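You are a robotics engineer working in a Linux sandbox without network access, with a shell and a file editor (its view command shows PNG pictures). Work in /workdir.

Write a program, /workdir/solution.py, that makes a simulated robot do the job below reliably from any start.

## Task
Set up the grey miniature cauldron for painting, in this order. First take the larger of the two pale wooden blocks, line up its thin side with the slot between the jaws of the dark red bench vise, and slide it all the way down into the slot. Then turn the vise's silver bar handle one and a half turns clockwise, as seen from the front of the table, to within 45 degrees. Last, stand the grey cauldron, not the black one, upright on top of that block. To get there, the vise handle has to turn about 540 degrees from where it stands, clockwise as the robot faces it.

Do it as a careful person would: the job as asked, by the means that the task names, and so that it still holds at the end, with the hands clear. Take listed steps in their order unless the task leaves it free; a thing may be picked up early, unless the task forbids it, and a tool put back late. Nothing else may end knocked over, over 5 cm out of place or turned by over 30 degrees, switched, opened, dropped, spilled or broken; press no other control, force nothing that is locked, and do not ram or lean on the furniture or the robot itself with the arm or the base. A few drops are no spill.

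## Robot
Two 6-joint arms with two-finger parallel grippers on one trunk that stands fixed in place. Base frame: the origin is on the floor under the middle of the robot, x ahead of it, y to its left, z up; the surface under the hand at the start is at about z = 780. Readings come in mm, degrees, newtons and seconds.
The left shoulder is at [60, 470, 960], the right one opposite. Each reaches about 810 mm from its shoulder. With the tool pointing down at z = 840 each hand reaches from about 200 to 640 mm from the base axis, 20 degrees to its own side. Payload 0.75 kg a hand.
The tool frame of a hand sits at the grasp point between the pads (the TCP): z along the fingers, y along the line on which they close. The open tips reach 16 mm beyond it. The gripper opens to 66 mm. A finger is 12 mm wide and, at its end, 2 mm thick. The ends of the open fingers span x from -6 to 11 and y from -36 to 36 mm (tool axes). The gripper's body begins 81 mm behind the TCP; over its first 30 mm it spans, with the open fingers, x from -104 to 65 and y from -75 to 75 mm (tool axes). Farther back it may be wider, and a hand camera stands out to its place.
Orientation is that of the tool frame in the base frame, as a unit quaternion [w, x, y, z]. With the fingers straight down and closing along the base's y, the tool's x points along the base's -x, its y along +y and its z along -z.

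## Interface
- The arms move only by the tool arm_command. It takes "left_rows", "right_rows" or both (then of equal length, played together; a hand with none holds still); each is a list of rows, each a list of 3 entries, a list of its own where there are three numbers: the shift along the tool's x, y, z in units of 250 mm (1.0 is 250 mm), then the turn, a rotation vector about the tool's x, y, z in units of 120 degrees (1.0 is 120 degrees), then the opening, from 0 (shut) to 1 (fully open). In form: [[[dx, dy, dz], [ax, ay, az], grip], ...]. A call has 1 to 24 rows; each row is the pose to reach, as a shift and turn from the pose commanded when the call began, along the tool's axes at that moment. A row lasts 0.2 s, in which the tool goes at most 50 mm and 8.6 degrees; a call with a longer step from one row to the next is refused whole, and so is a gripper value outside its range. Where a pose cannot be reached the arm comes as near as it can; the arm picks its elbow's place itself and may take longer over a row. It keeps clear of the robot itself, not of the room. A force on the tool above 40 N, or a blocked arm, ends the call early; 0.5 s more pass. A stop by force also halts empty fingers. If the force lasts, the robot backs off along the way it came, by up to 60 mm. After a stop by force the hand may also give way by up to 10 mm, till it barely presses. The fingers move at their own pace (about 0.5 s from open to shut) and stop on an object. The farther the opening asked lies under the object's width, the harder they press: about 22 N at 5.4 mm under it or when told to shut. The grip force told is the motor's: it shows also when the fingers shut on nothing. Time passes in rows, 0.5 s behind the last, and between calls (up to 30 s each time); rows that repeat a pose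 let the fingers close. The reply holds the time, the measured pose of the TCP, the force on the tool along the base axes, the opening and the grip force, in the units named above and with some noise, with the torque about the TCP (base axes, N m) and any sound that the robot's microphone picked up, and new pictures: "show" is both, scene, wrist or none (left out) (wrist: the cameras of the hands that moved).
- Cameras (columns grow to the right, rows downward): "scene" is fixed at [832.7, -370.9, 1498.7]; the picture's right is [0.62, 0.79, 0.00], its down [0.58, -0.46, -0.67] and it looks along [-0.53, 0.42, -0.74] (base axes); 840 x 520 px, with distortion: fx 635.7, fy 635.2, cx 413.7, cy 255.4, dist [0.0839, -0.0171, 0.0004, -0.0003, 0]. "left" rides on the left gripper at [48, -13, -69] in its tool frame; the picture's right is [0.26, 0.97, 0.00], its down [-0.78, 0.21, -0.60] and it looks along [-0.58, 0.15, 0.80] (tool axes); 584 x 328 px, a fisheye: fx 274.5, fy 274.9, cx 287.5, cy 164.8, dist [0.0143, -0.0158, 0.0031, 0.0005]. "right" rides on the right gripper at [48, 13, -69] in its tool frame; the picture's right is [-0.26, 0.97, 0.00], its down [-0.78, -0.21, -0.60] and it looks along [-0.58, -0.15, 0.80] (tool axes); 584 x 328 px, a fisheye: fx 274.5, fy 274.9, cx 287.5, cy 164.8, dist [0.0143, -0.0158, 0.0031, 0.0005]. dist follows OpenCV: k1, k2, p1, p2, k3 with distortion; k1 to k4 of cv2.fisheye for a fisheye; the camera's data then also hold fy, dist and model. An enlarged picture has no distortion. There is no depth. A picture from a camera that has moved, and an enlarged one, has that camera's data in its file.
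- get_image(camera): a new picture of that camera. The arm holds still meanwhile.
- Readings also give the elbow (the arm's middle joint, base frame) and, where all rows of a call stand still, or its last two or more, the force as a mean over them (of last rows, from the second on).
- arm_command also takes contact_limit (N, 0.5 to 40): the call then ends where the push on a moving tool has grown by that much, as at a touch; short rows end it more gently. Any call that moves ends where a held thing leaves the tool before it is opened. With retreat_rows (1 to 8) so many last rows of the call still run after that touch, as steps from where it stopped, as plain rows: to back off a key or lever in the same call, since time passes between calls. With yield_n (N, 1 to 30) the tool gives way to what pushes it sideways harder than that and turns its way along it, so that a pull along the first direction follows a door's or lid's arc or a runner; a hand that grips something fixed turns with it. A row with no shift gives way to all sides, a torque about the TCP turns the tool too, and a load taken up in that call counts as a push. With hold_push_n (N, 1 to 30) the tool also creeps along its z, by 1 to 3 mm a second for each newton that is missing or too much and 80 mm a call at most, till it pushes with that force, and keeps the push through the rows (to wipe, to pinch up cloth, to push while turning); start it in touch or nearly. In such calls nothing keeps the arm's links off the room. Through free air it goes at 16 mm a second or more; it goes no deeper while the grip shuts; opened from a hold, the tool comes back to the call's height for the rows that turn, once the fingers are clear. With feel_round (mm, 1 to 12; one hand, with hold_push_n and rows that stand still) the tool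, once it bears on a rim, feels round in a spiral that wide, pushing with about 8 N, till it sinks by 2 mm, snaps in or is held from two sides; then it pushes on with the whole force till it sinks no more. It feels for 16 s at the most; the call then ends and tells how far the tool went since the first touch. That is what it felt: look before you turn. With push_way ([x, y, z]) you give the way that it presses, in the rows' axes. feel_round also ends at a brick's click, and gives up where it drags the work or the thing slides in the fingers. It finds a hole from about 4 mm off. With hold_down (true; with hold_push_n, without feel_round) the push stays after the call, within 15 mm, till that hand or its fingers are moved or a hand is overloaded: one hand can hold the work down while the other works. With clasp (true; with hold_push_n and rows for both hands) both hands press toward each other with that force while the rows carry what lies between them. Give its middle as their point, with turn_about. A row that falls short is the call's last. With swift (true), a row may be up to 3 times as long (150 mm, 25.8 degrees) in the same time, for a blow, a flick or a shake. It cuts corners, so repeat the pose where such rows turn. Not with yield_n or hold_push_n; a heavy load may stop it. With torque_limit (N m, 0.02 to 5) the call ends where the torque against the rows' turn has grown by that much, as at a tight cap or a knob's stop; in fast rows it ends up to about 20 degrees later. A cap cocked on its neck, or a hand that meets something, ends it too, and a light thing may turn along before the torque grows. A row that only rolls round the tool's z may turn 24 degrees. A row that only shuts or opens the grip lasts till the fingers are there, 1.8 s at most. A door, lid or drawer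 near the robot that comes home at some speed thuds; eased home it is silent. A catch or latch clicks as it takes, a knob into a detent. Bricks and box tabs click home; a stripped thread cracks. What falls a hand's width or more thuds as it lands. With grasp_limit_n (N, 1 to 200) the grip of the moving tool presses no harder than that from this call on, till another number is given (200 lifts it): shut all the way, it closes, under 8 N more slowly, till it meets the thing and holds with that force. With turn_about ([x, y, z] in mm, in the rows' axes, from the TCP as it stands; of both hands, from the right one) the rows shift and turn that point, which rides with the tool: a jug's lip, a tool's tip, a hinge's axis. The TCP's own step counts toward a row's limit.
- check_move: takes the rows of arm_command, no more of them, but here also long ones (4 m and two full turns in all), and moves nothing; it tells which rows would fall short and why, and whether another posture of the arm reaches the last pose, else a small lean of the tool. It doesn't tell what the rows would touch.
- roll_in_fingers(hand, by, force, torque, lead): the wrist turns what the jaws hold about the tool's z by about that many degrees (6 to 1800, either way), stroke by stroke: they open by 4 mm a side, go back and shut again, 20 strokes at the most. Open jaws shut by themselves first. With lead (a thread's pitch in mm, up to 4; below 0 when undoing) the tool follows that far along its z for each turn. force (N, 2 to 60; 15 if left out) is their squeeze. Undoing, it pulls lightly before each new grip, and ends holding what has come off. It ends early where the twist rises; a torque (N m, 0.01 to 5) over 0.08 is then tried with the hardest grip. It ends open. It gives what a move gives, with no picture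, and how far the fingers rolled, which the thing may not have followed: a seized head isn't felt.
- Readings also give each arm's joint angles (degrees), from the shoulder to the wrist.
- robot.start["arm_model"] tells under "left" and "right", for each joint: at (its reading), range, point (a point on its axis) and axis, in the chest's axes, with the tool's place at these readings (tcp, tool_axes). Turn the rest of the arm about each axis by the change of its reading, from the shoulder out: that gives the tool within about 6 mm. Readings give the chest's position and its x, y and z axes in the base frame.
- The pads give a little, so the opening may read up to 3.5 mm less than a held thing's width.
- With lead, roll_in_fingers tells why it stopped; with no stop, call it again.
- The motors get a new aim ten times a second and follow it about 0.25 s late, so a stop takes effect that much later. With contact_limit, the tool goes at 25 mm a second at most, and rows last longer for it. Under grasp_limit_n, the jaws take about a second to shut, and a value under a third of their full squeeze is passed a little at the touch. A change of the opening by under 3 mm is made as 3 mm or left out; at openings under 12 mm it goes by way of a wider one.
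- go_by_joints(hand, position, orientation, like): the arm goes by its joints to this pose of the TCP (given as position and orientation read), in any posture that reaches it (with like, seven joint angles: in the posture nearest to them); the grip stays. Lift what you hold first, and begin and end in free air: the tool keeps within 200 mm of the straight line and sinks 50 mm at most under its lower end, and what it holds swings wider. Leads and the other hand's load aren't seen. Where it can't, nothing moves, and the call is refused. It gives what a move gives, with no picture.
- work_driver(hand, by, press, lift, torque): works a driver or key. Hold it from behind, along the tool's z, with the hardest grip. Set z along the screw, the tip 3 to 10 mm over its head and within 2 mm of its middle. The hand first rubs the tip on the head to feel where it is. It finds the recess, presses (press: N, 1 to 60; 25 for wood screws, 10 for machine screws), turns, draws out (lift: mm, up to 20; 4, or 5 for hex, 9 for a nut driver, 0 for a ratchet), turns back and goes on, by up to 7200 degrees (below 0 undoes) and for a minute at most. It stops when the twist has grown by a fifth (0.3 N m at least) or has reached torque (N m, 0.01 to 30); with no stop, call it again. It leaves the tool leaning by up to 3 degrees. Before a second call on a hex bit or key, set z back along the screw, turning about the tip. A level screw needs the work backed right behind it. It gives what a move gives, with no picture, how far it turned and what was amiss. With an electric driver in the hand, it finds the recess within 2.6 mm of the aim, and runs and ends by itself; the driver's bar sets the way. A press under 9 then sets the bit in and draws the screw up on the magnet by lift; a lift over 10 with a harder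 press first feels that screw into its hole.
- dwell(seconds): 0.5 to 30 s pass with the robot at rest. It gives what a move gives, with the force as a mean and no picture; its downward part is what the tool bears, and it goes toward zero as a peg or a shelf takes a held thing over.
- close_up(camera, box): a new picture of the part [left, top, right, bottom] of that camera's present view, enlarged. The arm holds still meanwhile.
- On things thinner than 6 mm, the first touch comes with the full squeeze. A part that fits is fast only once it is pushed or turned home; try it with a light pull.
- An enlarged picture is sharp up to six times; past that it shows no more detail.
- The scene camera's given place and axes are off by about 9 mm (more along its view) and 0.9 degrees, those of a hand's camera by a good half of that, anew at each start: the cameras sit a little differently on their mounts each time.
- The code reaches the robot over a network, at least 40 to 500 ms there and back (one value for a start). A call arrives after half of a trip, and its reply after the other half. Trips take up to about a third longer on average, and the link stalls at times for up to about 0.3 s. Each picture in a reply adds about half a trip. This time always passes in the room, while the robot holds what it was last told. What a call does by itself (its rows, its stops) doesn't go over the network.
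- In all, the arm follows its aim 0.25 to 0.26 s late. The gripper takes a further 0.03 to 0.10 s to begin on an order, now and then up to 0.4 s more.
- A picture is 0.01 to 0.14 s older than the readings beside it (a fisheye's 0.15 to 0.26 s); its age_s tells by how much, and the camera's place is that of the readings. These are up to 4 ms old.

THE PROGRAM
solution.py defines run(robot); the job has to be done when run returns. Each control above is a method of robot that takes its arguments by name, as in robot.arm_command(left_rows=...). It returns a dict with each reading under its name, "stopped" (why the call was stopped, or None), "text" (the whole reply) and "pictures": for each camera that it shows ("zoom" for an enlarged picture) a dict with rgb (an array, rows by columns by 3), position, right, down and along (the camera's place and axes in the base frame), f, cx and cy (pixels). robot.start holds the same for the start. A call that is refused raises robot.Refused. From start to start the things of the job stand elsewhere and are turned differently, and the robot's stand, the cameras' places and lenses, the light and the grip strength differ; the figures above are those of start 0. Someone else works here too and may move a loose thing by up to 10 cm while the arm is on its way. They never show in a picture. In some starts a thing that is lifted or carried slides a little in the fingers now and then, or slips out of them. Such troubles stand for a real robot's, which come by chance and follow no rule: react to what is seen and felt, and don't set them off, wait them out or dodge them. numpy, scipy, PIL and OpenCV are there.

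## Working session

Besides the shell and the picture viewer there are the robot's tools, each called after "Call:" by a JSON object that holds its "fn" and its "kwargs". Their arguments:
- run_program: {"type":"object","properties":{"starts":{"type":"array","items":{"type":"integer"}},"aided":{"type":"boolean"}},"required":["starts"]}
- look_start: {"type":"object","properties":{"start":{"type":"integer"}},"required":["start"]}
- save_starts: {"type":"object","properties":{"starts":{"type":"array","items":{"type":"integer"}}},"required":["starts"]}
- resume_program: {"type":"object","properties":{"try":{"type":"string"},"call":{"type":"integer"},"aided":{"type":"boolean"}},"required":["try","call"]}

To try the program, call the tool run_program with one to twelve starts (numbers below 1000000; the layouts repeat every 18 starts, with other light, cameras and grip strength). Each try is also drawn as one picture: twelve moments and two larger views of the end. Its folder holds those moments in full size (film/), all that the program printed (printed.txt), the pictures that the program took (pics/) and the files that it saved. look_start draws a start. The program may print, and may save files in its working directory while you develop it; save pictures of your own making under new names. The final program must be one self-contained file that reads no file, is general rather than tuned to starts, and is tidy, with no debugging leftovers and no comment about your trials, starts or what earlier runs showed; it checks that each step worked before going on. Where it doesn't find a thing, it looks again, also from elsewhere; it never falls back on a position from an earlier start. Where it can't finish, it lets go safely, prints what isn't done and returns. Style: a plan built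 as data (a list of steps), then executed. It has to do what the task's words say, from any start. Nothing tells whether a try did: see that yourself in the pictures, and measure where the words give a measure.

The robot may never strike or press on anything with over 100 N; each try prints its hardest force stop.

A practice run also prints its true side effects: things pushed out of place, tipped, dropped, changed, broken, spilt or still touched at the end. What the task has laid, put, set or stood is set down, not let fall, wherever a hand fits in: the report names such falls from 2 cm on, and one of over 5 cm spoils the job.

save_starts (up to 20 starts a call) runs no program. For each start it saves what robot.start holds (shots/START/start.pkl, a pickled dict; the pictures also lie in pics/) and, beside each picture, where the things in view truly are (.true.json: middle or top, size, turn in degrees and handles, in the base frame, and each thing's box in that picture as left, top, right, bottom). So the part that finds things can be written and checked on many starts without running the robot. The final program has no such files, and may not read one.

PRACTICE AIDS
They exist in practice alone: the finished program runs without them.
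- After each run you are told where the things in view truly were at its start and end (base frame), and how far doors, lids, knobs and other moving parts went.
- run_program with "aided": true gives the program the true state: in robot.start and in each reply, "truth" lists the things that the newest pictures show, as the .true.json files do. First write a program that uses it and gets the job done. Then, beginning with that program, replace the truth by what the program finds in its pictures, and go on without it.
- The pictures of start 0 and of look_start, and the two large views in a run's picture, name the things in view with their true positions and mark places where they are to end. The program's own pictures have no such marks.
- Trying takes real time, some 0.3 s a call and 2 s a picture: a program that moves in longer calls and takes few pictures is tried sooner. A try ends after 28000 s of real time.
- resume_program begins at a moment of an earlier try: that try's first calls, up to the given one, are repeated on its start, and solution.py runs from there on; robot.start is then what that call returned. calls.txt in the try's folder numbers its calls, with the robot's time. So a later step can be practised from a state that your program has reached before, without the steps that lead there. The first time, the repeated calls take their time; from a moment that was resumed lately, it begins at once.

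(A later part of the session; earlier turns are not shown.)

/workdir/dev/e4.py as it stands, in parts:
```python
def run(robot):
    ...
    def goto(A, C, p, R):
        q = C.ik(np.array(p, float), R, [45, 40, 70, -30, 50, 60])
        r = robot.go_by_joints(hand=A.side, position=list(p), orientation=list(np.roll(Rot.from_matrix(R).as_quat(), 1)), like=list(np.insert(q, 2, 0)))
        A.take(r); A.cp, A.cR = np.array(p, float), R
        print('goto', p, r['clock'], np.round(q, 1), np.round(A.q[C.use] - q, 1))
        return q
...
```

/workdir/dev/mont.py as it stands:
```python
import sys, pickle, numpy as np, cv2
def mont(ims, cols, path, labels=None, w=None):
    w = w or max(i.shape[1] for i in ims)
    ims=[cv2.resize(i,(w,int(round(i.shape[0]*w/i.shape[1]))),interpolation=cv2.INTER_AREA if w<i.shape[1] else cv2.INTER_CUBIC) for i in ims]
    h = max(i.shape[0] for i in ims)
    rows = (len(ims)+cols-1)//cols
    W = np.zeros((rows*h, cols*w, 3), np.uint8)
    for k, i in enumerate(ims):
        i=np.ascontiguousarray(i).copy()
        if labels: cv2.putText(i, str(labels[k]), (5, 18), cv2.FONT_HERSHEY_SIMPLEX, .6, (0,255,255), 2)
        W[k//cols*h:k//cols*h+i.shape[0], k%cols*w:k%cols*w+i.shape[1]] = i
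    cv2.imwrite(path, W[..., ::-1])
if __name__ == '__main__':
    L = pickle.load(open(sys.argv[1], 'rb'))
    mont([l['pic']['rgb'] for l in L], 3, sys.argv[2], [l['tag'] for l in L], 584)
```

Call:
{"fn": "run_program", "kwargs": {"starts": [0,2,12], "aided": true}}

```text
start 0: the program ran to its end; ended at 82 s after 69 calls; force stops 1, the hardest at 40 N; side effects: none; picture: runs/006_start0/film.png
truly, at the start (base frame, mm): wooden block middle [410.0, -50.0, 800.0], turned -90.0 degrees; vise jaws top [631.0, -80.0, 810.0], turned -90.0 degrees; vise handle middle [531.0, -80.0, 824.0], turned to 0.0 degrees (shut -1440.0, open 3720.0); miniature cauldron middle [410.0, -170.0, 804.0], turned -90.0 degrees; grey cauldron bail middle [428.0, -170.0, 813.0], turned to -115.0 degrees (shut -115.0, open 115.0); blank card tag middle [525.0, -265.0, 780.0], turned -87.0 degrees; rubber stamp middle [600.0, -250.0, 818.0], turned -85.0 degrees; craft stick middle [559.0, -198.0, 781.0], turned 2.0 degrees; craft stick middle [555.0, -182.0, 781.0], turned 1.0 degrees; craft stick middle [559.0, -166.0, 781.0], turned -1.0 degrees; craft stick middle [555.0, -150.0, 781.0], turned -2.0 degrees; ink pad middle [595.0, -410.0, 788.0], turned -90.0 degrees; vise jaw middle [605.0, -80.0, 824.0], slid to 0.0 (shut 31.0, open -12.0); wooden disc middle [538.0, 180.0, 785.0], turned -90.0 degrees; sanding disc middle [736.0, -280.0, 860.0], turned to 0.0 degrees (shut 0.0, open 360.0); short dowel middle [600.0, 112.0, 784.0], turned 2.0 degrees
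truly, at the end (base frame, mm): wooden block middle [410.0, -50.0, 800.0], turned -90.0 degrees; vise jaws top [631.0, -80.0, 810.0], turned -90.0 degrees; vise handle middle [531.0, -80.0, 824.0], turned to -0.0 degrees (shut -1440.0, open 3720.0); miniature cauldron middle [410.0, -170.0, 804.0], turned -90.0 degrees; short dowel middle [606.0, 92.0, 784.0], turned -1.0 degrees; short dowel middle [612.0, 72.0, 784.0], turned -4.0 degrees; short dowel middle [600.0, 112.0, 784.0], turned 2.0 degrees; wooden disc middle [538.0, 180.0, 785.0], turned -90.0 degrees; vise jaw middle [605.0, -80.0, 824.0], slid to -0.0 (shut 31.0, open -12.0); bamboo skewer middle [725.0, 136.0, 784.0], turned 1.0 degrees; bamboo skewer middle [730.0, 154.0, 784.0], turned -2.0 degrees; long dowel middle [750.0, 179.0, 784.0], turned -4.0 degrees; craft stick middle [555.0, -150.0, 781.0], turned -2.0 degrees; craft stick middle [559.0, -166.0, 781.0], turned -1.0 degrees; craft stick middle [684.0, 288.0, 783.0], turned -43.0 degrees; grey cauldron bail middle [428.0, -170.0, 813.0], turned to -115.0 degrees (shut -115.0, open 115.0)
truly, parts that move: vise handle turns from -1440 (shut) to 3720 (open) degrees: 0 at the start, 0 to 0 on the way, -0 at the end; grey cauldron bail turns from -115 (shut) to 115 (open) degrees: -115 at the start, -115 to -115 on the way, -115 at the end; vise jaw slides from 31 (shut) to -12 (open) mm: 0 at the start, 0 to 0 on the way, -0 at the end; sanding disc turns from 0 (shut) to 360 (open) degrees: 0 at the start, 0 to 0 on the way, 0 at the end; turntable plate turns from 0 (shut) to 360 (open) degrees: -0 at the start, -0 to -0 on the way, -0 at the end; right outlet switch turns from -12 (shut) to 12 (open) degrees: 12 at the start, 12 to 12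 on the way, 12 at the end
2  0.4 -0.3  0.8  0.3 -0.4]
   3 0 [ 0.23  2.55  0.52  0.35  0.49 -0.11] [-0.9  1.5 -6.6]
   3 1 [-0.18  0.25  0.15 -0.24 -0.38 -0.08] [1.9 2.1 3.9]
goto [480, -80.0, 880] 27.9 [ 52.7  35.2  81.2 -42.1  46.8  77.7] [ 0.2  0.2  1.  -0.4  0.2  0.5]
   4 0 [0.21 2.56 0.7  0.44 0.33 0.03] [ 0.1  0.4 -7.9]
   4 1 [-0.05  0.44  0.06 -0.12 -0.11  0.32] [-1.6 -2.6  2.2]
goto [560, -80.0, 920] 34.5 [ 44.3  47.   48.3 -22.8  64.1  50.5] [ 0.1  0.5  0.7 -0.1 -0.   0.2]
   5 0 [ 0.18  2.61  0.98  0.31 -0.12  0.25] [11.9 12.3 -1.9]
   5 1 [-0.1   0.57  0.18  0.13  0.12 -0.14] [-11.5 -12.1  -0.2]
goto [590, -80.0, 900] 40.9 [ 45.1  47.4  57.7 -42.1  48.3  66.4] [-0.2  0.4 -0.   0.7  0.4 -0.4]
   6 0 [ 0.17  2.98  0.44  0.4   0.51 -0.09] [ 0.2  1.5 -6.1]
   6 1 [-0.24  0.49  0.41  0.13 -0.33 -0.04] [-8.4 -9.9  1.7]
goto [631, -80.0, 895] 47.2 [ 42.2  56.5  41.1 -36.9  52.3  57.4] [ 0.1  0.3  1.2 -0.2 -0.4  0.2]
   7 0 [0.19 2.96 0.84 0.38 0.27 0.09] [ 4.9  6.4 -5.7]
   7 1 [-0.25  0.15  0.94  0.24 -0.5  -0.  ] [-2.9 -3.5  3.1]
goto [590, -110.0, 910] 54.2 [34.  37.3 72.   1.3 30.7 -1.9] [  4.7  12.9 -16.2 -20.6  10.7  33.1]
   8 0 [  5.45  14.78 -14.26 -25.52  11.2   35.51] [ 5.4  5.3 -5.2]
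   8 1 [  4.72  12.82 -16.36 -21.07  10.25  33.64] [-1.7 -1.7  4.7]
goto [540, -150.0, 920] 61.0 [ 29.8  27.4  85.2  19.8  35.8 -33.1] [ 0.1  2.7 -0.3 -0.5  0.5  0.3]
   9 0 [0.15 2.6  0.54 0.09 0.46 0.05] [ 0.   1.1 -7.7]
   9 1 [-0.22  0.18  0.42  0.16 -0.22 -0.39] [-1.1 -2.2  3.1]
right t 67.3 cmd [ 490. -150.  970.] err [  2.7  -0.9 -21.5] rot [-1.3  1.7 -0. ] f [13.9  7.5 -2.6] q [ 32.9  18.9   0.   92.2  15.6  38.4 -26.6] gap 65.9
goto [400, -80.0, 950] 69.2 [51.9 29.3 69.4 -8.1 75.2 53.6] [-0.1  0.3  0.9  0.2 -0.4 -0.2]
right t 71.0 cmd [400. -80. 950.] err [-0.8 -2.3 -7. ] rot [-0.6  0.6 -0. ] f [-10.1 -14.2  -2.4] q [51.8 29.7  0.  70.2 -8.  74.9 53.4] gap 65.9
right t 73.3 cmd [400. -80. 950.] err [-0.8 -2.  -7.3] rot [-0.6  0.6 -0. ] f [ -9.  -10.7  -0.9] q [51.8 29.7  0.  70.1 -8.  74.9 53.4] gap 40.0
right t 75.7 cmd [400. -80. 950.] err [-0.8 -1.9 -7.5] rot [-0.6  0.6 -0. ] f [-1.3 -3.4  1.9] q [51.8 29.7  0.  70.1 -8.  74.9 53.4] gap 20.0
right t 78.0 cmd [400. -80. 950.] err [-0.9 -1.8 -7.8] rot [-0.6  0.6  0.1] f [-1.6 -2.8  2.7] q [51.8 29.8  0.  70.1 -8.  74.9 53.4] gap 0.0
goto [330, -330, 1020] 80.1 [ 28.4 -16.2 115.4  -1.5  71.    8.7] [ 0.3  1.5 -0.2 -0.1  0.1  0.4]
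goto [560, 70.0, 900] 82.0 [ 32.5  41.4  66.6  31.6  41.3 -50.9] [-0.1  0.3  0.8 -0.7  0.5  0.6]

start 2: the program ran to its end; ended at 79 s after 69 calls; force stops 0; side effects: none; picture: runs/006_start2/film.png
truly, at the start (base frame, mm): wooden block middle [410.0, 150.0, 800.0], turned -90.0 degrees; vise jaws top [631.0, 120.0, 810.0], turned -90.0 degrees; vise handle middle [531.0, 120.0, 824.0], turned to 0.0 degrees (shut -1440.0, open 3720.0); miniature cauldron middle [410.0, 30.0, 804.0], turned -90.0 degrees; grey cauldron bail middle [428.0, 30.0, 813.0], turned to -115.0 degrees (shut -115.0, open 115.0); wooden disc middle [538.0, 380.0, 785.0], turned -90.0 degrees; vise jaw middle [605.0, 120.0, 824.0], slid to 0.0 (shut 31.0, open -12.0); short dowel middle [600.0, 312.0, 784.0], turned 2.0 degrees; short dowel middle [606.0, 292.0, 784.0], turned -1.0 degrees; short dowel middle [612.0, 272.0, 784.0], turned -4.0 degrees; craft stick middle [555.0, 50.0, 781.0], turned -2.0 degrees; craft stick middle [559.0, 34.0, 781.0], turned -1.0 degrees; blank card tag middle [525.0, -65.0, 780.0], turned -87.0 degrees; craft stick middle [555.0, 18.0, 781.0], turned 1.0 degrees; craft stick middle [559.0, 2.0, 781.0], turned 2.0 degrees; rubber stamp middle [600.0, -50.0, 818.0], turned -85.0 degrees
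truly, at the end (base frame, mm): wooden block middle [410.0, 150.0, 800.0], turned -90.0 degrees; vise jaws top [631.0, 120.0, 810.0], turned -90.0 degrees; vise handle middle [531.0, 120.0, 824.0], turned to -0.0 degrees (shut -1440.0, open 3720.0); miniature cauldron middle [410.0, 30.0, 804.0], turned -90.0 degrees; rubber stamp middle [600.0, -50.0, 818.0], turned -85.0 degrees; craft stick middle [559.0, 2.0, 781.0], turned 2.0 degrees; blank card tag middle [525.0, -65.0, 780.0], turned -87.0 degrees; craft stick middle [555.0, 18.0, 781.0], turned 1.0 degrees; craft stick middle [559.0, 34.0, 781.0], turned -1.0 degrees; craft stick middle [555.0, 50.0, 781.0], turned -2.0 degrees; grey cauldron bail middle [428.0, 30.0, 813.0], turned to -115.0 degrees (shut -115.0, open 115.0); vise jaw middle [605.0, 120.0, 824.0], slid to -0.0 (shut 31.0, open -12.0); sanding disc middle [736.0, -80.0, 860.0], turned to 0.0 degrees (shut 0.0, open 360.0); ink pad middle [595.0, -210.0, 788.0], turned -90.0 degrees; sander switch middle [785.0, -146.0, 834.0], turned to -12.0 degrees (shut -12.0, open 12.0); wooden disc middle [538.0, 380.0, 785.0], turned -90.0 degrees
truly, parts that move: vise handle turns from -1440 (shut) to 3720 (open) degrees: 0 at the start, 0 to 0 on the way, -0 at the end; grey cauldron bail turns from -115 (shut) to 115 (open) degrees: -115 at the start, -115 to -115 on the way, -115 at the end; vise jaw slides from 31 (shut) to -12 (open) mm: 0 at the start, 0 to 0 on the way, -0 at the end; right outlet switch turns from -12 (shut) to 12 (open) degrees: 12 at the start, 12 to 12 on the way, 12 at the end; sanding disc turns from 0 (shut) to 360 (open) degrees: 0 at the start, 0 to 0 on the way, 0 at the end; turntable plate turns from 0 (shut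) to 360 (open) degrees: -0 at the start, -0 to -0 on the way, -0 at the end; sander switch turns from -12 (shut) to 12 (open) degrees: -12 at the start, -12 to -12 on the way, -12 at the end
2  19.9 117.4 -69.2  41.9 116.2] [-0.2  0.2 -0.1  0.5  0.2 -0.3]
   3 0 [ 0.23  2.47  0.4   0.19  0.33 -0.06] [-1.1 -0.6 -7.6]
   3 1 [ 0.01 -0.08  0.28 -0.31 -0.15  0.4 ] [ 2.8 -2.2  3.9]
goto [480, 120.0, 880] 26.3 [ 49.7  29.9  90.8 -44.6  41.9  79.2] [ 0.2  0.2  0.9 -0.1  0.   0.4]
   4 0 [ 0.16  2.58  0.53  0.63  0.4  -0.3 ] [ 0.5  0.1 -7.9]
   4 1 [-0.22  0.13  0.2  -0.27 -0.56  0.  ] [ 2.4 -1.1  4.6]
goto [560, 120.0, 920] 32.5 [ 41.2  39.7  61.7 -23.   57.3  50. ] [ 0.1  0.1  1.4 -0.1 -0.6  0.2]
   5 0 [0.16 2.85 0.73 0.17 0.28 0.06] [ 7.3 -5.7 -3.8]
   5 1 [0.   0.42 0.44 0.   0.05 0.02] [-10.8  10.4   0.6]
goto [590, 120.0, 900] 38.8 [ 42.   41.2  69.4 -44.7  42.2  68.7] [-0.1  0.4 -0.1  0.5  0.5  0. ]
   6 0 [ 0.18  2.76  1.09 -0.01 -0.14  0.18] [ 6.7 -6.7 -5.1]
   6 1 [ 0.07  0.52  0.15 -0.55 -0.22  0.94] [0.1 1.  4.2]
goto [631, 120.0, 895] 44.9 [ 39.2  48.6  56.4 -39.4  44.6  60.3] [ 0.2  0.3  0.9 -0.2 -0.1  0.4]
   7 0 [0.26 2.93 1.21 0.18 0.15 0.34] [ 1.9 -2.9 -7.3]
   7 1 [-0.02  0.35  0.46 -0.13 -0.22  0.1 ] [-6.7  5.9  3.7]
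goto [590, 150.0, 910] 52.1 [30.1 33.2 79.4  6.8 27.7 -9.8] [ 0.1  2.9 -0.3  0.1  0.6 -0.3]
   8 0 [ 0.13  2.32  1.63  0.1  -0.22  0.2 ] [ 0.4 -0.7 -7.8]
   8 1 [-0.08  0.31 -0.09 -0.22 -0.02  0.05] [ 2.  -0.9  5. ]
goto [540, 190.0, 920] 58.5 [ 25.3  24.2  90.6  24.4  35.3 -41. ] [ 0.3  2.6 -0.2 -0.6 -0.   0.5]
   9 0 [ 0.38  2.46  0.7  -0.55  0.52  0.53] [ 2.4 -1.2 -6.5]
   9 1 [-0.07  0.2   0.26 -0.28 -0.17  0.11] [-1.   0.1  3.7]
left t 64.5 cmd [490. 190. 970.] err [  1.7  -0.6 -21.6] rot [1.1 1.8 0.1] f [15.6 -7.5 -2.9] q [ 28.3  15.4   0.   97.7  20.1  37.8 -34.2] gap 66.1
goto [400, 120.0, 950] 66.4 [48.9 23.  79.8 -7.9 70.8 51. ] [-0.1  0.2  0.8  0.1 -0.2 -0.3]
left t 68.2 cmd [400. 120. 950.] err [-1.5  2.5 -6.3] rot [ 0.6  0.6 -0.2] f [-8.1 10.1 -1.9] q [48.8 23.2  0.  80.5 -7.9 70.6 50.7] gap 66.1
left t 70.6 cmd [400. 120. 950.] err [-1.4  2.2 -6.4] rot [ 0.6  0.6 -0.2] f [-5.   6.4  0.4] q [48.8 23.3  0.  80.4 -7.8 70.6 50.7] gap 39.9
left t 72.9 cmd [400. 120. 950.] err [-1.3  1.9 -6.2] rot [ 0.5  0.6 -0.2] f [-5.1  5.   0.1] q [48.8 23.3  0.  80.4 -7.8 70.6 50.7] gap 20.1
left t 75.2 cmd [400. 120. 950.] err [-1.2  1.6 -6.3] rot [ 0.5  0.6 -0.2] f [-5.5  5.4  0.7] q [48.8 23.3  0.  80.4 -7.8 70.6 50.7] gap 0.0
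goto [330, 330, 1020] 77.0 [ 28.4 -16.2 115.4  -1.5  70.9   8.7] [ 0.3  1.7 -0.2 -0.2 -0.   0.3]
goto [560, -30.0, 900] 79.0 [ 36.   46.7  56.8  26.8  43.6 -43.2] [-0.1  0.4  0.7 -0.5  0.5  0.1]

start 12: the program ran to its end; ended at 90 s after 69 calls; force stops 1, the hardest at 40 N; side effects: none; picture: runs/006_start12/film.png
truly, at the start (base frame, mm): wooden block middle [410.0, -50.0, 800.0], turned -90.0 degrees; vise jaws top [631.0, -80.0, 810.0], turned -90.0 degrees; vise handle middle [531.0, -80.0, 824.0], turned to 0.0 degrees (shut -1440.0, open 3720.0); miniature cauldron middle [410.0, -170.0, 804.0], turned -90.0 degrees; grey cauldron bail middle [428.0, -170.0, 813.0], turned to -115.0 degrees (shut -115.0, open 115.0); blank card tag middle [525.0, -265.0, 780.0], turned -87.0 degrees; craft stick middle [555.0, -182.0, 781.0], turned 1.0 degrees; craft stick middle [559.0, -198.0, 781.0], turned 2.0 degrees; craft stick middle [559.0, -166.0, 781.0], turned -1.0 degrees; craft stick middle [555.0, -150.0, 781.0], turned -2.0 degrees; rubber stamp middle [600.0, -250.0, 818.0], turned -85.0 degrees; vise jaw middle [605.0, -80.0, 824.0], slid to 0.0 (shut 31.0, open -12.0); wooden disc middle [538.0, 180.0, 785.0], turned -90.0 degrees; ink pad middle [595.0, -410.0, 788.0], turned -90.0 degrees; short dowel middle [600.0, 112.0, 784.0], turned 2.0 degrees; short dowel middle [606.0, 92.0, 784.0], turned -1.0 degrees
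truly, at the end (base frame, mm): wooden block middle [410.0, -50.0, 800.0], turned -90.0 degrees; vise jaws top [631.0, -80.0, 810.0], turned -90.0 degrees; vise handle middle [531.0, -80.0, 824.0], turned to -0.1 degrees (shut -1440.0, open 3720.0); miniature cauldron middle [410.0, -170.0, 804.0], turned -90.0 degrees; short dowel middle [606.0, 92.0, 784.0], turned -1.0 degrees; short dowel middle [612.0, 72.0, 784.0], turned -4.0 degrees; short dowel middle [600.0, 112.0, 784.0], turned 2.0 degrees; wooden disc middle [538.0, 180.0, 785.0], turned -90.0 degrees; vise jaw middle [605.0, -80.0, 824.0], slid to -0.0 (shut 31.0, open -12.0); bamboo skewer middle [725.0, 136.0, 784.0], turned 1.0 degrees; bamboo skewer middle [730.0, 154.0, 784.0], turned -2.0 degrees; craft stick middle [555.0, -150.0, 781.0], turned -2.0 degrees; long dowel middle [750.0, 179.0, 784.0], turned -4.0 degrees; craft stick middle [559.0, -166.0, 781.0], turned -1.0 degrees; craft stick middle [555.0, -182.0, 781.0], turned 1.0 degrees; grey cauldron bail middle [428.0, -170.0, 813.0], turned to -115.0 degrees (shut -115.0, open 115.0)
truly, parts that move: vise handle turns from -1440 (shut) to 3720 (open) degrees: 0 at the start, -0.1 to 0 on the way, -0.1 at the end; grey cauldron bail turns from -115 (shut) to 115 (open) degrees: -115 at the start, -115 to -115 on the way, -115 at the end; vise jaw slides from 31 (shut) to -12 (open) mm: 0 at the start, 0 to 0 on the way, -0 at the end; sanding disc turns from 0 (shut) to 360 (open) degrees: 0 at the start, 0 to 0 on the way, 0 at the end; turntable plate turns from 0 (shut) to 360 (open) degrees: -0 at the start, -0 to -0 on the way, -0 at the end; right outlet switch turns from -12 (shut) to 12 (open) degrees: 12 at the start, 12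 to 12 on the way, 12 at the end
-0.2  0.2 -0.2  1.   0.2 -0.6]
   3 0 [ 0.01  2.42  0.74  0.54  0.17 -0.16] [-0.6 -2.  -6.7]
   3 1 [-0.18  0.31 -0.13  0.15 -0.16 -0.4 ] [ 1.1 -0.5  3.9]
goto [480, -80.0, 880] 30.1 [ 52.7  35.2  81.2 -42.2  46.8  77.7] [ 0.3  0.3  0.9 -0.5  0.3  0.6]
   4 0 [0.16 2.79 0.54 0.26 0.07 0.07] [-0.8  0.1 -8.5]
   4 1 [-0.27  0.38 -0.2   0.3  -0.12 -0.37] [ 2.2 -0.8  4.1]
goto [560, -80.0, 920] 37.3 [ 44.3  47.   48.3 -22.8  64.1  50.5] [ 0.1  0.3  1.3 -0.2 -0.4  0.3]
   5 0 [0.14 2.71 0.77 0.19 0.13 0.17] [11.6 12.4 -1.8]
   5 1 [-0.04  0.03  0.8  -0.14 -0.24  0.08] [2.4 1.4 4.4]
goto [590, -80.0, 900] 44.1 [ 45.1  47.4  57.7 -42.1  48.2  66.4] [-0.2  0.4 -0.1  0.7  0.4 -0.4]
   6 0 [ 0.12  3.05  0.4   0.75  0.53 -0.45] [ 0.6  0.7 -7.4]
   6 1 [-0.01  0.44  0.3   0.1  -0.26  0.25] [-5.6 -6.4  1.7]
goto [631, -80.0, 895] 50.9 [ 42.2  56.5  41.2 -36.9  52.2  57.4] [ 0.1  0.2  1.4  0.  -0.5  0.3]
   7 0 [0.2  3.28 0.64 0.35 0.14 0.07] [ 4.3  5.1 -5.8]
   7 1 [-0.07  0.36  0.92 -0.3  -0.29  0.52] [-16.4 -16.1   0.5]
goto [590, -110.0, 910] 58.3 [34.  37.3 72.   1.3 30.7 -1.9] [  4.7  14.  -19.3 -23.7  13.   36.6]
   8 0 [  5.23  15.39 -17.06 -28.33  13.56  38.65] [13.1  9.7 -4.5]
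   8 1 [  4.32  13.33 -18.57 -23.83  11.88  36.88] [-12.6 -10.4   1.8]
goto [540, -150.0, 920] 65.7 [ 29.8  27.4  85.2  19.8  35.8 -33.2] [ 0.1  2.7 -0.3 -0.6  0.4  0.6]
   9 0 [ 0.07  2.65  0.6   0.07  0.39 -0.14] [ 1.7  1.7 -5.2]
   9 1 [-0.24  0.38 -0.1  -0.35  0.15  0.35] [3.4 1.2 5.2]
right t 72.8 cmd [ 490. -150.  970.] err [  2.3  -0.1 -21.6] rot [-1.1  1.8  0. ] f [13.9  8.9 -3. ] q [ 32.9  18.9   0.   92.3  15.7  38.2 -26.6] gap 66.1
goto [400, -80.0, 950] 74.7 [51.9 29.3 69.4 -8.1 75.2 53.6] [-0.2  0.3  0.8  0.5 -0.1 -0.6]
right t 76.6 cmd [400. -80. 950.] err [-1.1 -2.7 -7.1] rot [-0.6  0.9  0.1] f [ -9.9 -14.3  -3.1] q [51.7 29.7  0.  70.1 -7.6 75.1 53.1] gap 66.1
right t 79.3 cmd [400. -80. 950.] err [-0.8 -2.5 -7.5] rot [-0.8  0.6  0.2] f [-2.4 -3.9  1.3] q [51.9 29.8  0.  70.  -8.2 75.2 53.3] gap 39.9
right t 82.0 cmd [400. -80. 950.] err [-1.1 -2.  -7.7] rot [-0.9  0.5  0.3] f [-4.5 -7.3  0.4] q [51.9 29.9  0.  70.  -8.2 75.2 53.4] gap 19.9
right t 84.7 cmd [400. -80. 950.] err [-1.1 -1.9 -7.9] rot [-0.9  0.5  0.3] f [-1.2 -2.3  1.7] q [51.9 29.9  0.  70.  -8.2 75.1 53.4] gap 0.0
goto [330, -330, 1020] 87.0 [ 28.4 -16.2 115.4  -1.5  71.    8.7] [ 0.2  1.5 -0.1 -0.2  0.1  0.2]
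goto [560, 70.0, 900] 89.0 [ 32.5  41.4  66.5  31.5  41.3 -50.9] [-0.2  0.3  1.2  0.1  0.2 -0.1]
```

```bash
cd /workdir; python3 -c "
import sys; sys.path.insert(0,'dev')
from mont import *
L=pickle.load(open('runs/006_start0/log.pkl','rb'))
L2=pickle.load(open('runs/006_start2/log.pkl','rb'))
L=[l for l in L if l['tag'] in ('gripz1','gripz0.3','obsz')]+[l for l in L2 if l['tag'] in ('gripz1','gripz0','obsz')]
mont([cv2.convertScaleAbs(l['pic']['rgb'][::-1,::-1].copy(),alpha=1.3) for l in L],3,'pics/a.png',[l['tag'] for l in L])
"
```

```text
(no output)
```

View /workdir/pics/a.png

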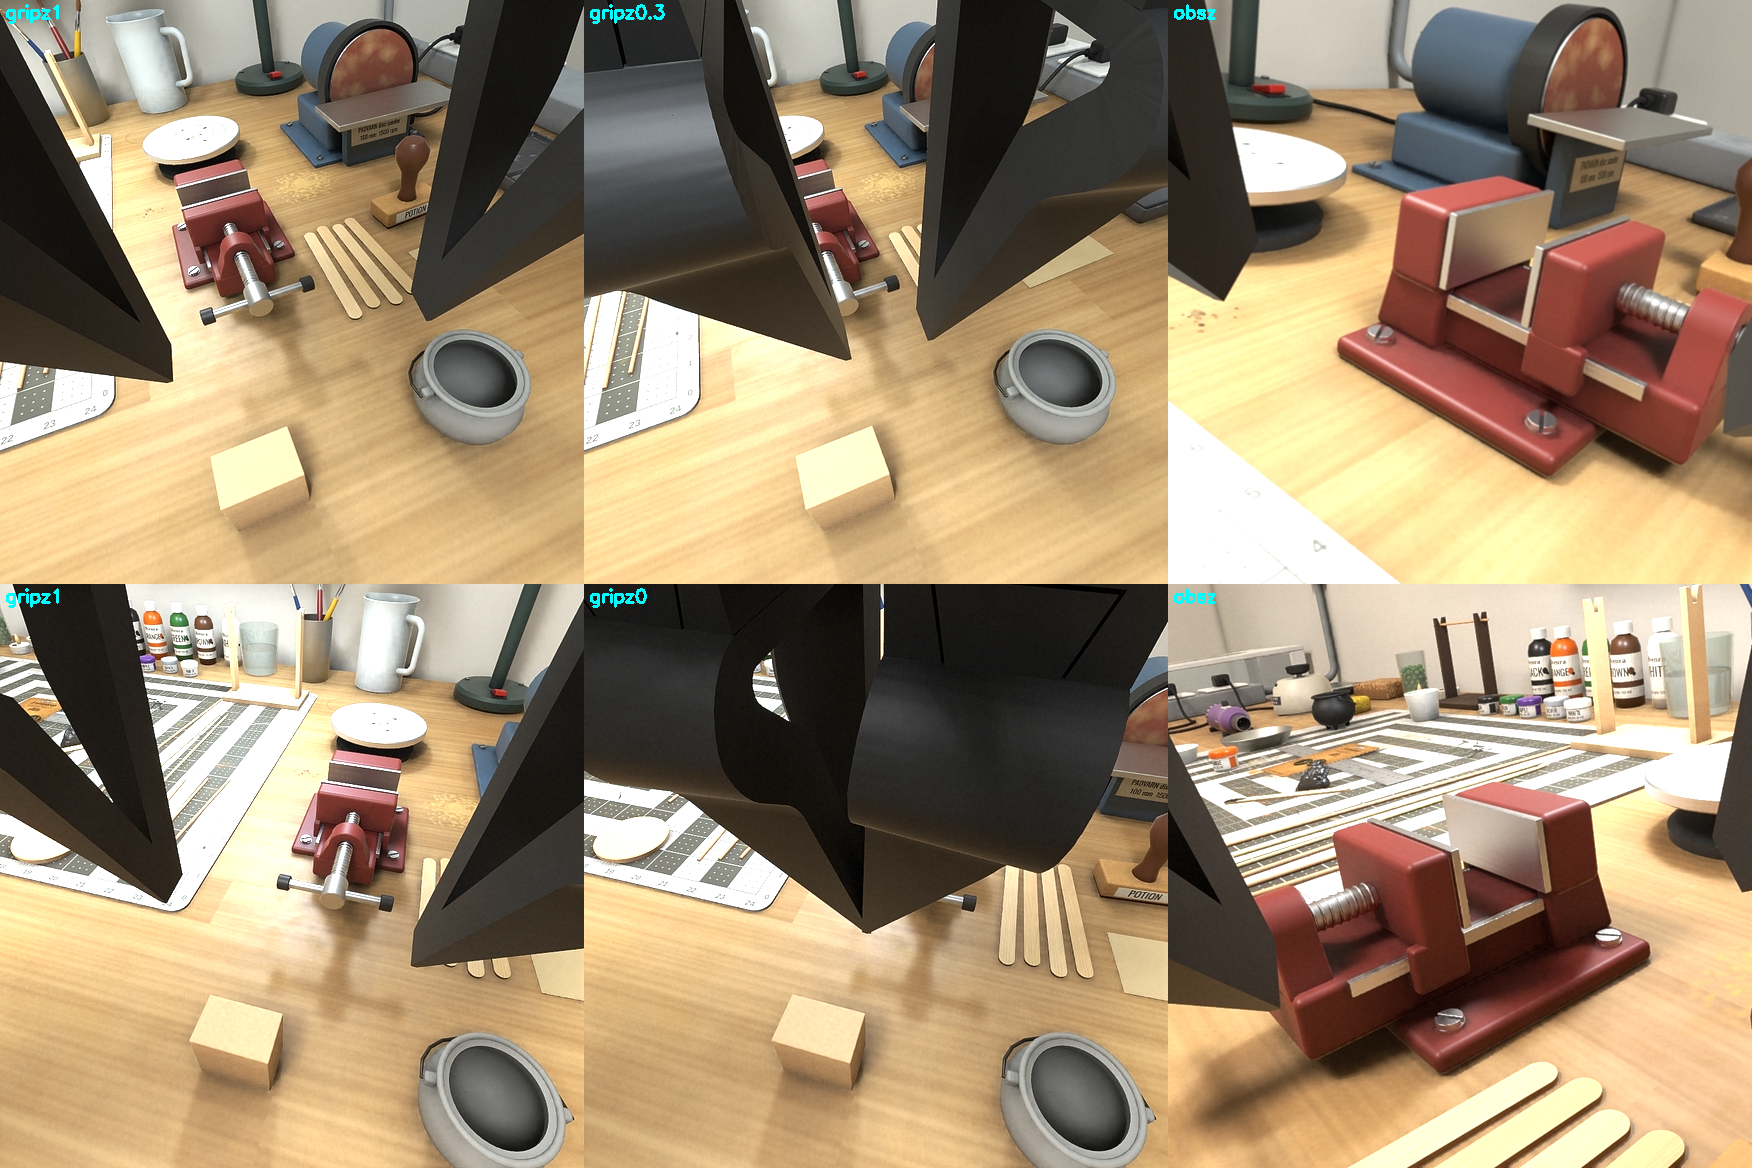

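View /workdir/runs/006_start0/film.png

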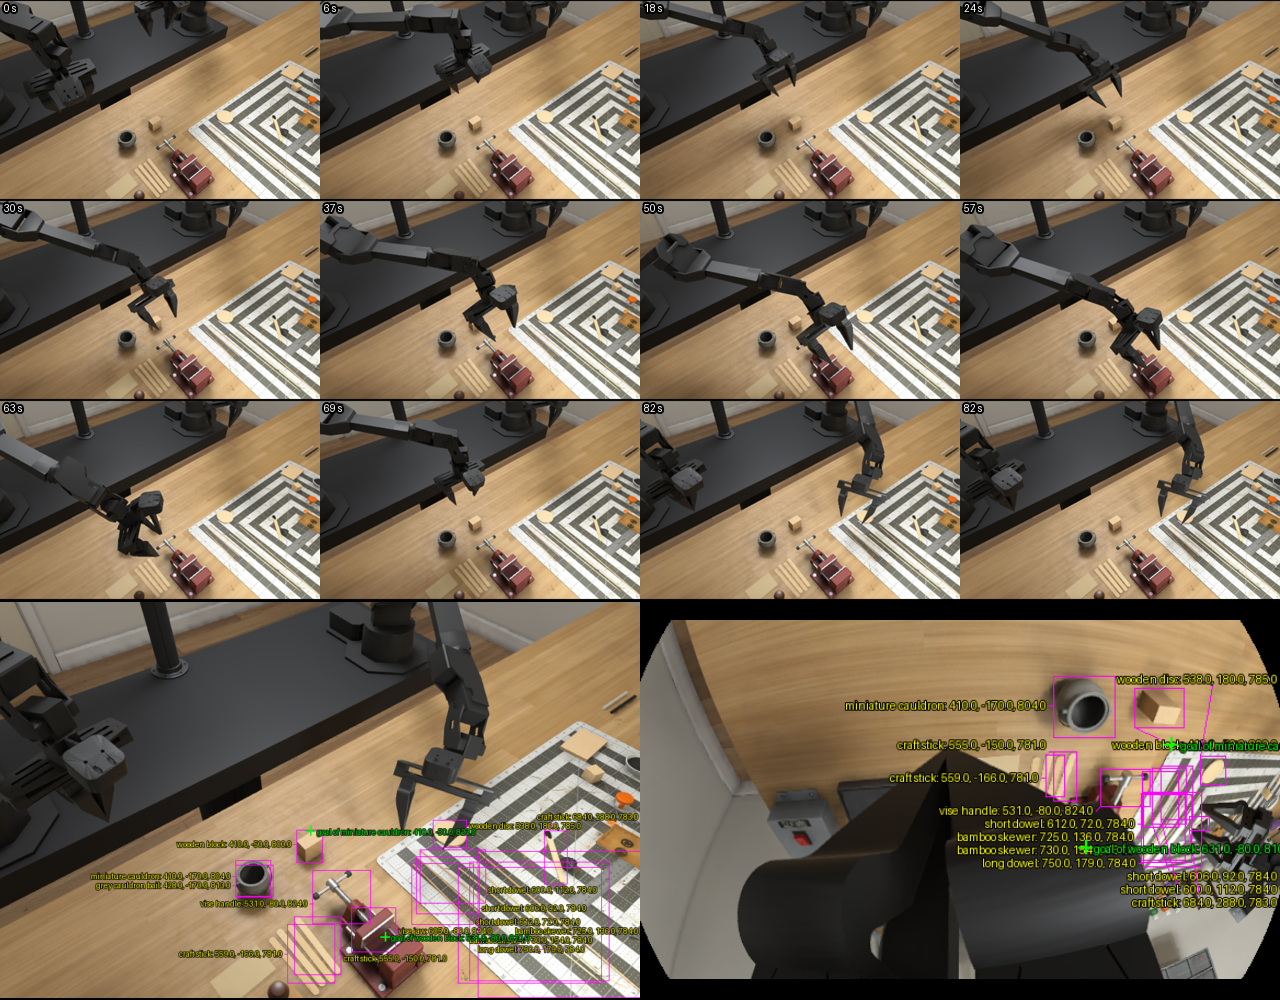

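```bash
cd /workdir && mkdir -p src && cat > src/00_geom.py <<'EOF'
import itertools
import math

import cv2
import numpy as np
from scipy.spatial import ConvexHull
from scipy.spatial.transform import Rotation


# ---------------------------------------------------------------- poses (4 x 4, mm and degrees)

def pose(place=(0, 0, 0), turn=(0, 0, 0)):
    T = np.eye(4)
    T[:3, :3] = cv2.Rodrigues(np.radians(np.asarray(turn, float)))[0]
    T[:3, 3] = place
    return T


def inv(T):
    U = np.eye(4)
    U[:3, :3] = T[:3, :3].T
    U[:3, 3] = -T[:3, :3].T @ T[:3, 3]
    return U


def apply(T, points):
    return np.asarray(points, float) @ T[:3, :3].T + T[:3, 3]


def turn_of(T):
    return np.degrees(Rotation.from_matrix(T[:3, :3]).as_rotvec())


def yaw_of(T):
    return math.degrees(math.atan2(T[1, 0] - T[0, 1], T[0, 0] + T[1, 1]))


def tilt_of(T):
    return math.degrees(math.acos(np.clip(T[2, 2], -1, 1)))


def wrap(angle, period=360.0):
    return (angle + period / 2) % period - period / 2


def unit(v):
    return v / np.maximum(np.linalg.norm(v, axis=-1, keepdims=True), 1e-9)


def shifted(T, shift):
    return pose(shift) @ T


def blend(A, B, share):
    T = A @ pose(turn=turn_of(inv(A) @ B) * share)
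    T[:3, 3] = A[:3, 3] + (B[:3, 3] - A[:3, 3]) * share
    return T


def aimed(place, lean=0.0, heading=0.0):
    """Tool pose: fingers down, leaned forward by `lean`, then swung to `heading` about the vertical."""
    return pose(place, (0, 0, heading)) @ pose(turn=(0, 180 - lean, 0))

EOF
cat > dev/vis.py <<'EOF'
BALL = unit(np.array([d for d in itertools.product((-1, 0, 1), repeat=3) if any(d)], float))

class Part:
    """A convex body: the hull of `points`, grown by `rounding`."""
    def __init__(self, points, colour, rounding=0.0, creases=(), outline=True):
        self.points = np.asarray(points, float)
        self.colour, self.rounding, self.creases, self.outline = colour, rounding, creases, outline
        grown = (self.points[:, None] + rounding * BALL).reshape(-1, 3) if rounding else self.points
        self.planes = np.unique(ConvexHull(grown).equations.round(4), axis=0)

    def entry(self, eye, rays):
        """How far along each ray it enters the body; infinite where it misses."""
        slope = rays @ self.planes[:, :3].T
        at = -(self.planes[:, :3] @ eye + self.planes[:, 3]) / np.where(np.abs(slope) < 1e-9, 1e-9, slope)
        first = np.where(slope < 0, at, -np.inf).max(1)
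        last = np.where(slope >= 0, at, np.inf).min(1)
        return np.where((first < last) & (last > 0), first, np.inf)

    def edges(self, eye, spacing):
        """Points on the outline and creases, `spacing` radians apart, with tangents and outward normals."""
        rel = self.points - eye
        ahead = unit(rel.mean(0))
        side = unit(np.cross(ahead, np.eye(3)[np.argmin(np.abs(ahead))]))
        depth = rel @ ahead
        if depth.min() < 1 or not self.outline:
            return np.zeros((0, 10))
        flat = np.stack([rel @ side, rel @ np.cross(ahead, side)], 1) / depth[:, None]
        ring = cv2.convexHull((flat * 1000).astype(np.float32), returnPoints=False).ravel()
        pairs = list(zip(ring, np.roll(ring, -1)))
        known = {frozenset(p) for p in pairs}
        pairs = np.array(pairs + [p for p in self.creases if frozenset(p) not in known])
        a, b = rel[pairs[:, 0]], rel[pairs[:, 1]]
        ends = np.cumsum(np.linalg.norm(unit(a) - unit(b), axis=1))
        at = np.arange(spacing / 2, ends[-1], spacing)
        k = np.searchsorted(ends, at)
        share = 1 - (ends[k] - at) / np.diff(ends, prepend=0)[k]
        normal = unit(np.cross(b, a))[k]
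        points = eye + a[k] + (b - a)[k] * share[:, None] + self.rounding * normal
        return np.column_stack([points, unit(b - a)[k], normal, k >= len(ring)])

def box(x, y, z, colour, rounding=0.0, **more):
    spans = [(min(s) + rounding, max(s) - rounding) for s in (x, y, z)]
    creases = [(i, i | b) for i in range(8) for b in (1, 2, 4) if not i & b] if more.pop('sharp', False) else ()
    return Part(list(itertools.product(*spans)), colour, rounding, creases, **more)

def lathe(profile, colour, axis=2, middle=(0, 0, 0), rounding=0.0, sides=24, **more):
    """A round body from (radius, height) pairs along the given axis."""
    a = np.linspace(0, 2 * np.pi, sides, endpoint=False)
    rings = [np.column_stack([r * np.cos(a), r * np.sin(a), np.full(sides, h)]) for r, h in profile]
    return Part(np.roll(np.vstack(rings), axis + 1, axis=1) + middle, colour, rounding, **more)

class View:
    def __init__(self, pic):
        self.pic = pic
        self.rgb = pic['rgb'].astype(np.float32)
        self.pose = np.eye(4)
        self.pose[:3, :3] = Rotation.from_matrix(np.column_stack([pic['right'], pic['down'], pic['along']])).as_matrix()
        self.pose[:3, 3] = pic['position']
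        self.f = pic['f']
    def pixels(self, P):
        pic = self.pic
        k = pic.get('dist')
        if pic.get('model') == 'fisheye':
            r = np.maximum(np.hypot(P[..., 0], P[..., 1]), 1e-9)
            t = np.arctan2(r, P[..., 2])
            xy = P[..., :2] * (t * np.polyval([*k[::-1], 1], t * t) / r)[..., None]
        else:
            xy = P[..., :2] / np.maximum(P[..., 2:], 1e-3)
            if k is not None:
                r2 = np.minimum((xy * xy).sum(-1, keepdims=True), 2)
                xy = xy * (1 + k[0] * r2 + k[1] * r2 * r2)
        return xy * [pic['f'], pic.get('fy', pic['f'])] + [pic['cx'], pic['cy']]
    def sample(self, uv, image=None):
        image = self.rgb if image is None else image
        m = uv.reshape(-1, uv.shape[-2], 2).astype(np.float32)
        return cv2.remap(image, m, None, cv2.INTER_LINEAR, borderMode=cv2.BORDER_REPLICATE).reshape(uv.shape[:-1] + image.shape[2:])
    def inside(self, uv, margin=4):
        h, w = self.rgb.shape[:2]
        ok = (uv[..., 0] > margin) & (uv[..., 1] > margin) & (uv[..., 0] < w - 1 - margin) & (uv[..., 1] < h - 1 - margin)
        if self.pic.get('model') == 'fisheye':
            ok &= np.hypot(uv[..., 0] - w / 2, uv[..., 1] - h / 2) < .49 * w
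        return ok

def visible_edges(view, parts, T, spacing=5, hiders=(), owner=False):
    """T: object -> camera."""
    eye = inv(T)[:3, 3]
    per = [p.edges(eye, spacing / view.f) for p in parts]
    E = np.vstack(per)
    own = np.concatenate([np.full(len(e), i) for i, e in enumerate(per)])
    keep = view.inside(view.pixels(apply(T, E[:, :3])))
    E, own = E[keep], own[keep]
    dist = np.linalg.norm(E[:, :3] - eye, axis=1)
    off = E[:, 6:9] * np.maximum(dist * 1.5 / view.f, .4)[:, None]
    rays = unit(np.vstack([E[:, :3] - off, E[:, :3] + off, E[:, :3]]) - eye)
    hit = np.array([p.entry(eye, rays) for p in parts]).reshape(len(parts), 3, -1)
    names = np.array([p.colour for p in parts] + [''])
    first = np.where(np.isinf(hit.min(0)), -1, hit.argmin(0))
    keep = (hit[:, 2].min(0) > dist - .6) | ((hit[:, 2].argmin(0) == own) & (E[:, 9] == 0))
    keep &= (first[0] == own) | (E[:, 9] > 0)
    inner, outer = names[first[0]], names[first[1]]
    far = hit[:, 1].min(0) > dist + 8
    keep &= (inner != outer) | (E[:, 9] > 0)
    if owner: return E[keep], inner[keep], outer[keep], own[keep]
    return E[keep], inner[keep], outer[keep]

COL = {'red': (0, 255, 0), 'steel': (0, 200, 255), 'black': (255, 255, 0), 'grey': (255, 0, 255), 'wood': (0, 0, 255), '': (255, 255, 255)}
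def overlay(view, items, scale=1, gain=1.0):
    im = cv2.resize(np.clip(view.rgb * gain, 0, 255).astype(np.uint8), None, fx=scale, fy=scale, interpolation=cv2.INTER_CUBIC)
    for parts, T in items:
        E, a, b = visible_edges(view, parts, T, 3 / scale * 1.5)
        for (u, v), c in zip((view.pixels(apply(T, E[:, :3])) + .5) * scale - .5, a):
            cv2.circle(im, (int(round(u * 16)), int(round(v * 16))), 10, COL.get(c, (255, 255, 255)), -1, cv2.LINE_AA, 4)
    return im
EOF
cat > dev/ba.py <<'EOF'
exec(open('src/00_geom.py').read()); exec(open('dev/vis.py').read())
import pickle
from scipy.optimize import least_squares
V=[View(pickle.load(open(f'runs/002_start{s}/zooms.pkl','rb'))['vise']) for s in (0,7,14)]
L0=pickle.load(open('runs/006_start0/log.pkl','rb')); L2=pickle.load(open('runs/006_start2/log.pkl','rb'))
V+= [View(L0[-1]['pic']), View(L2[-1]['pic'])]
for i,v in enumerate(V):
    im=v.pic['rgb']
    if i>2: im=im[::-1,::-1]
    im=cv2.resize(cv2.convertScaleAbs(np.ascontiguousarray(im),alpha=1.3),None,fx=2,fy=2,interpolation=cv2.INTER_CUBIC)
    cv2.imwrite(f'pics/v{i}.png',im[...,::-1])
EOF
python3 dev/ba.py
```

```text
(no output)
```

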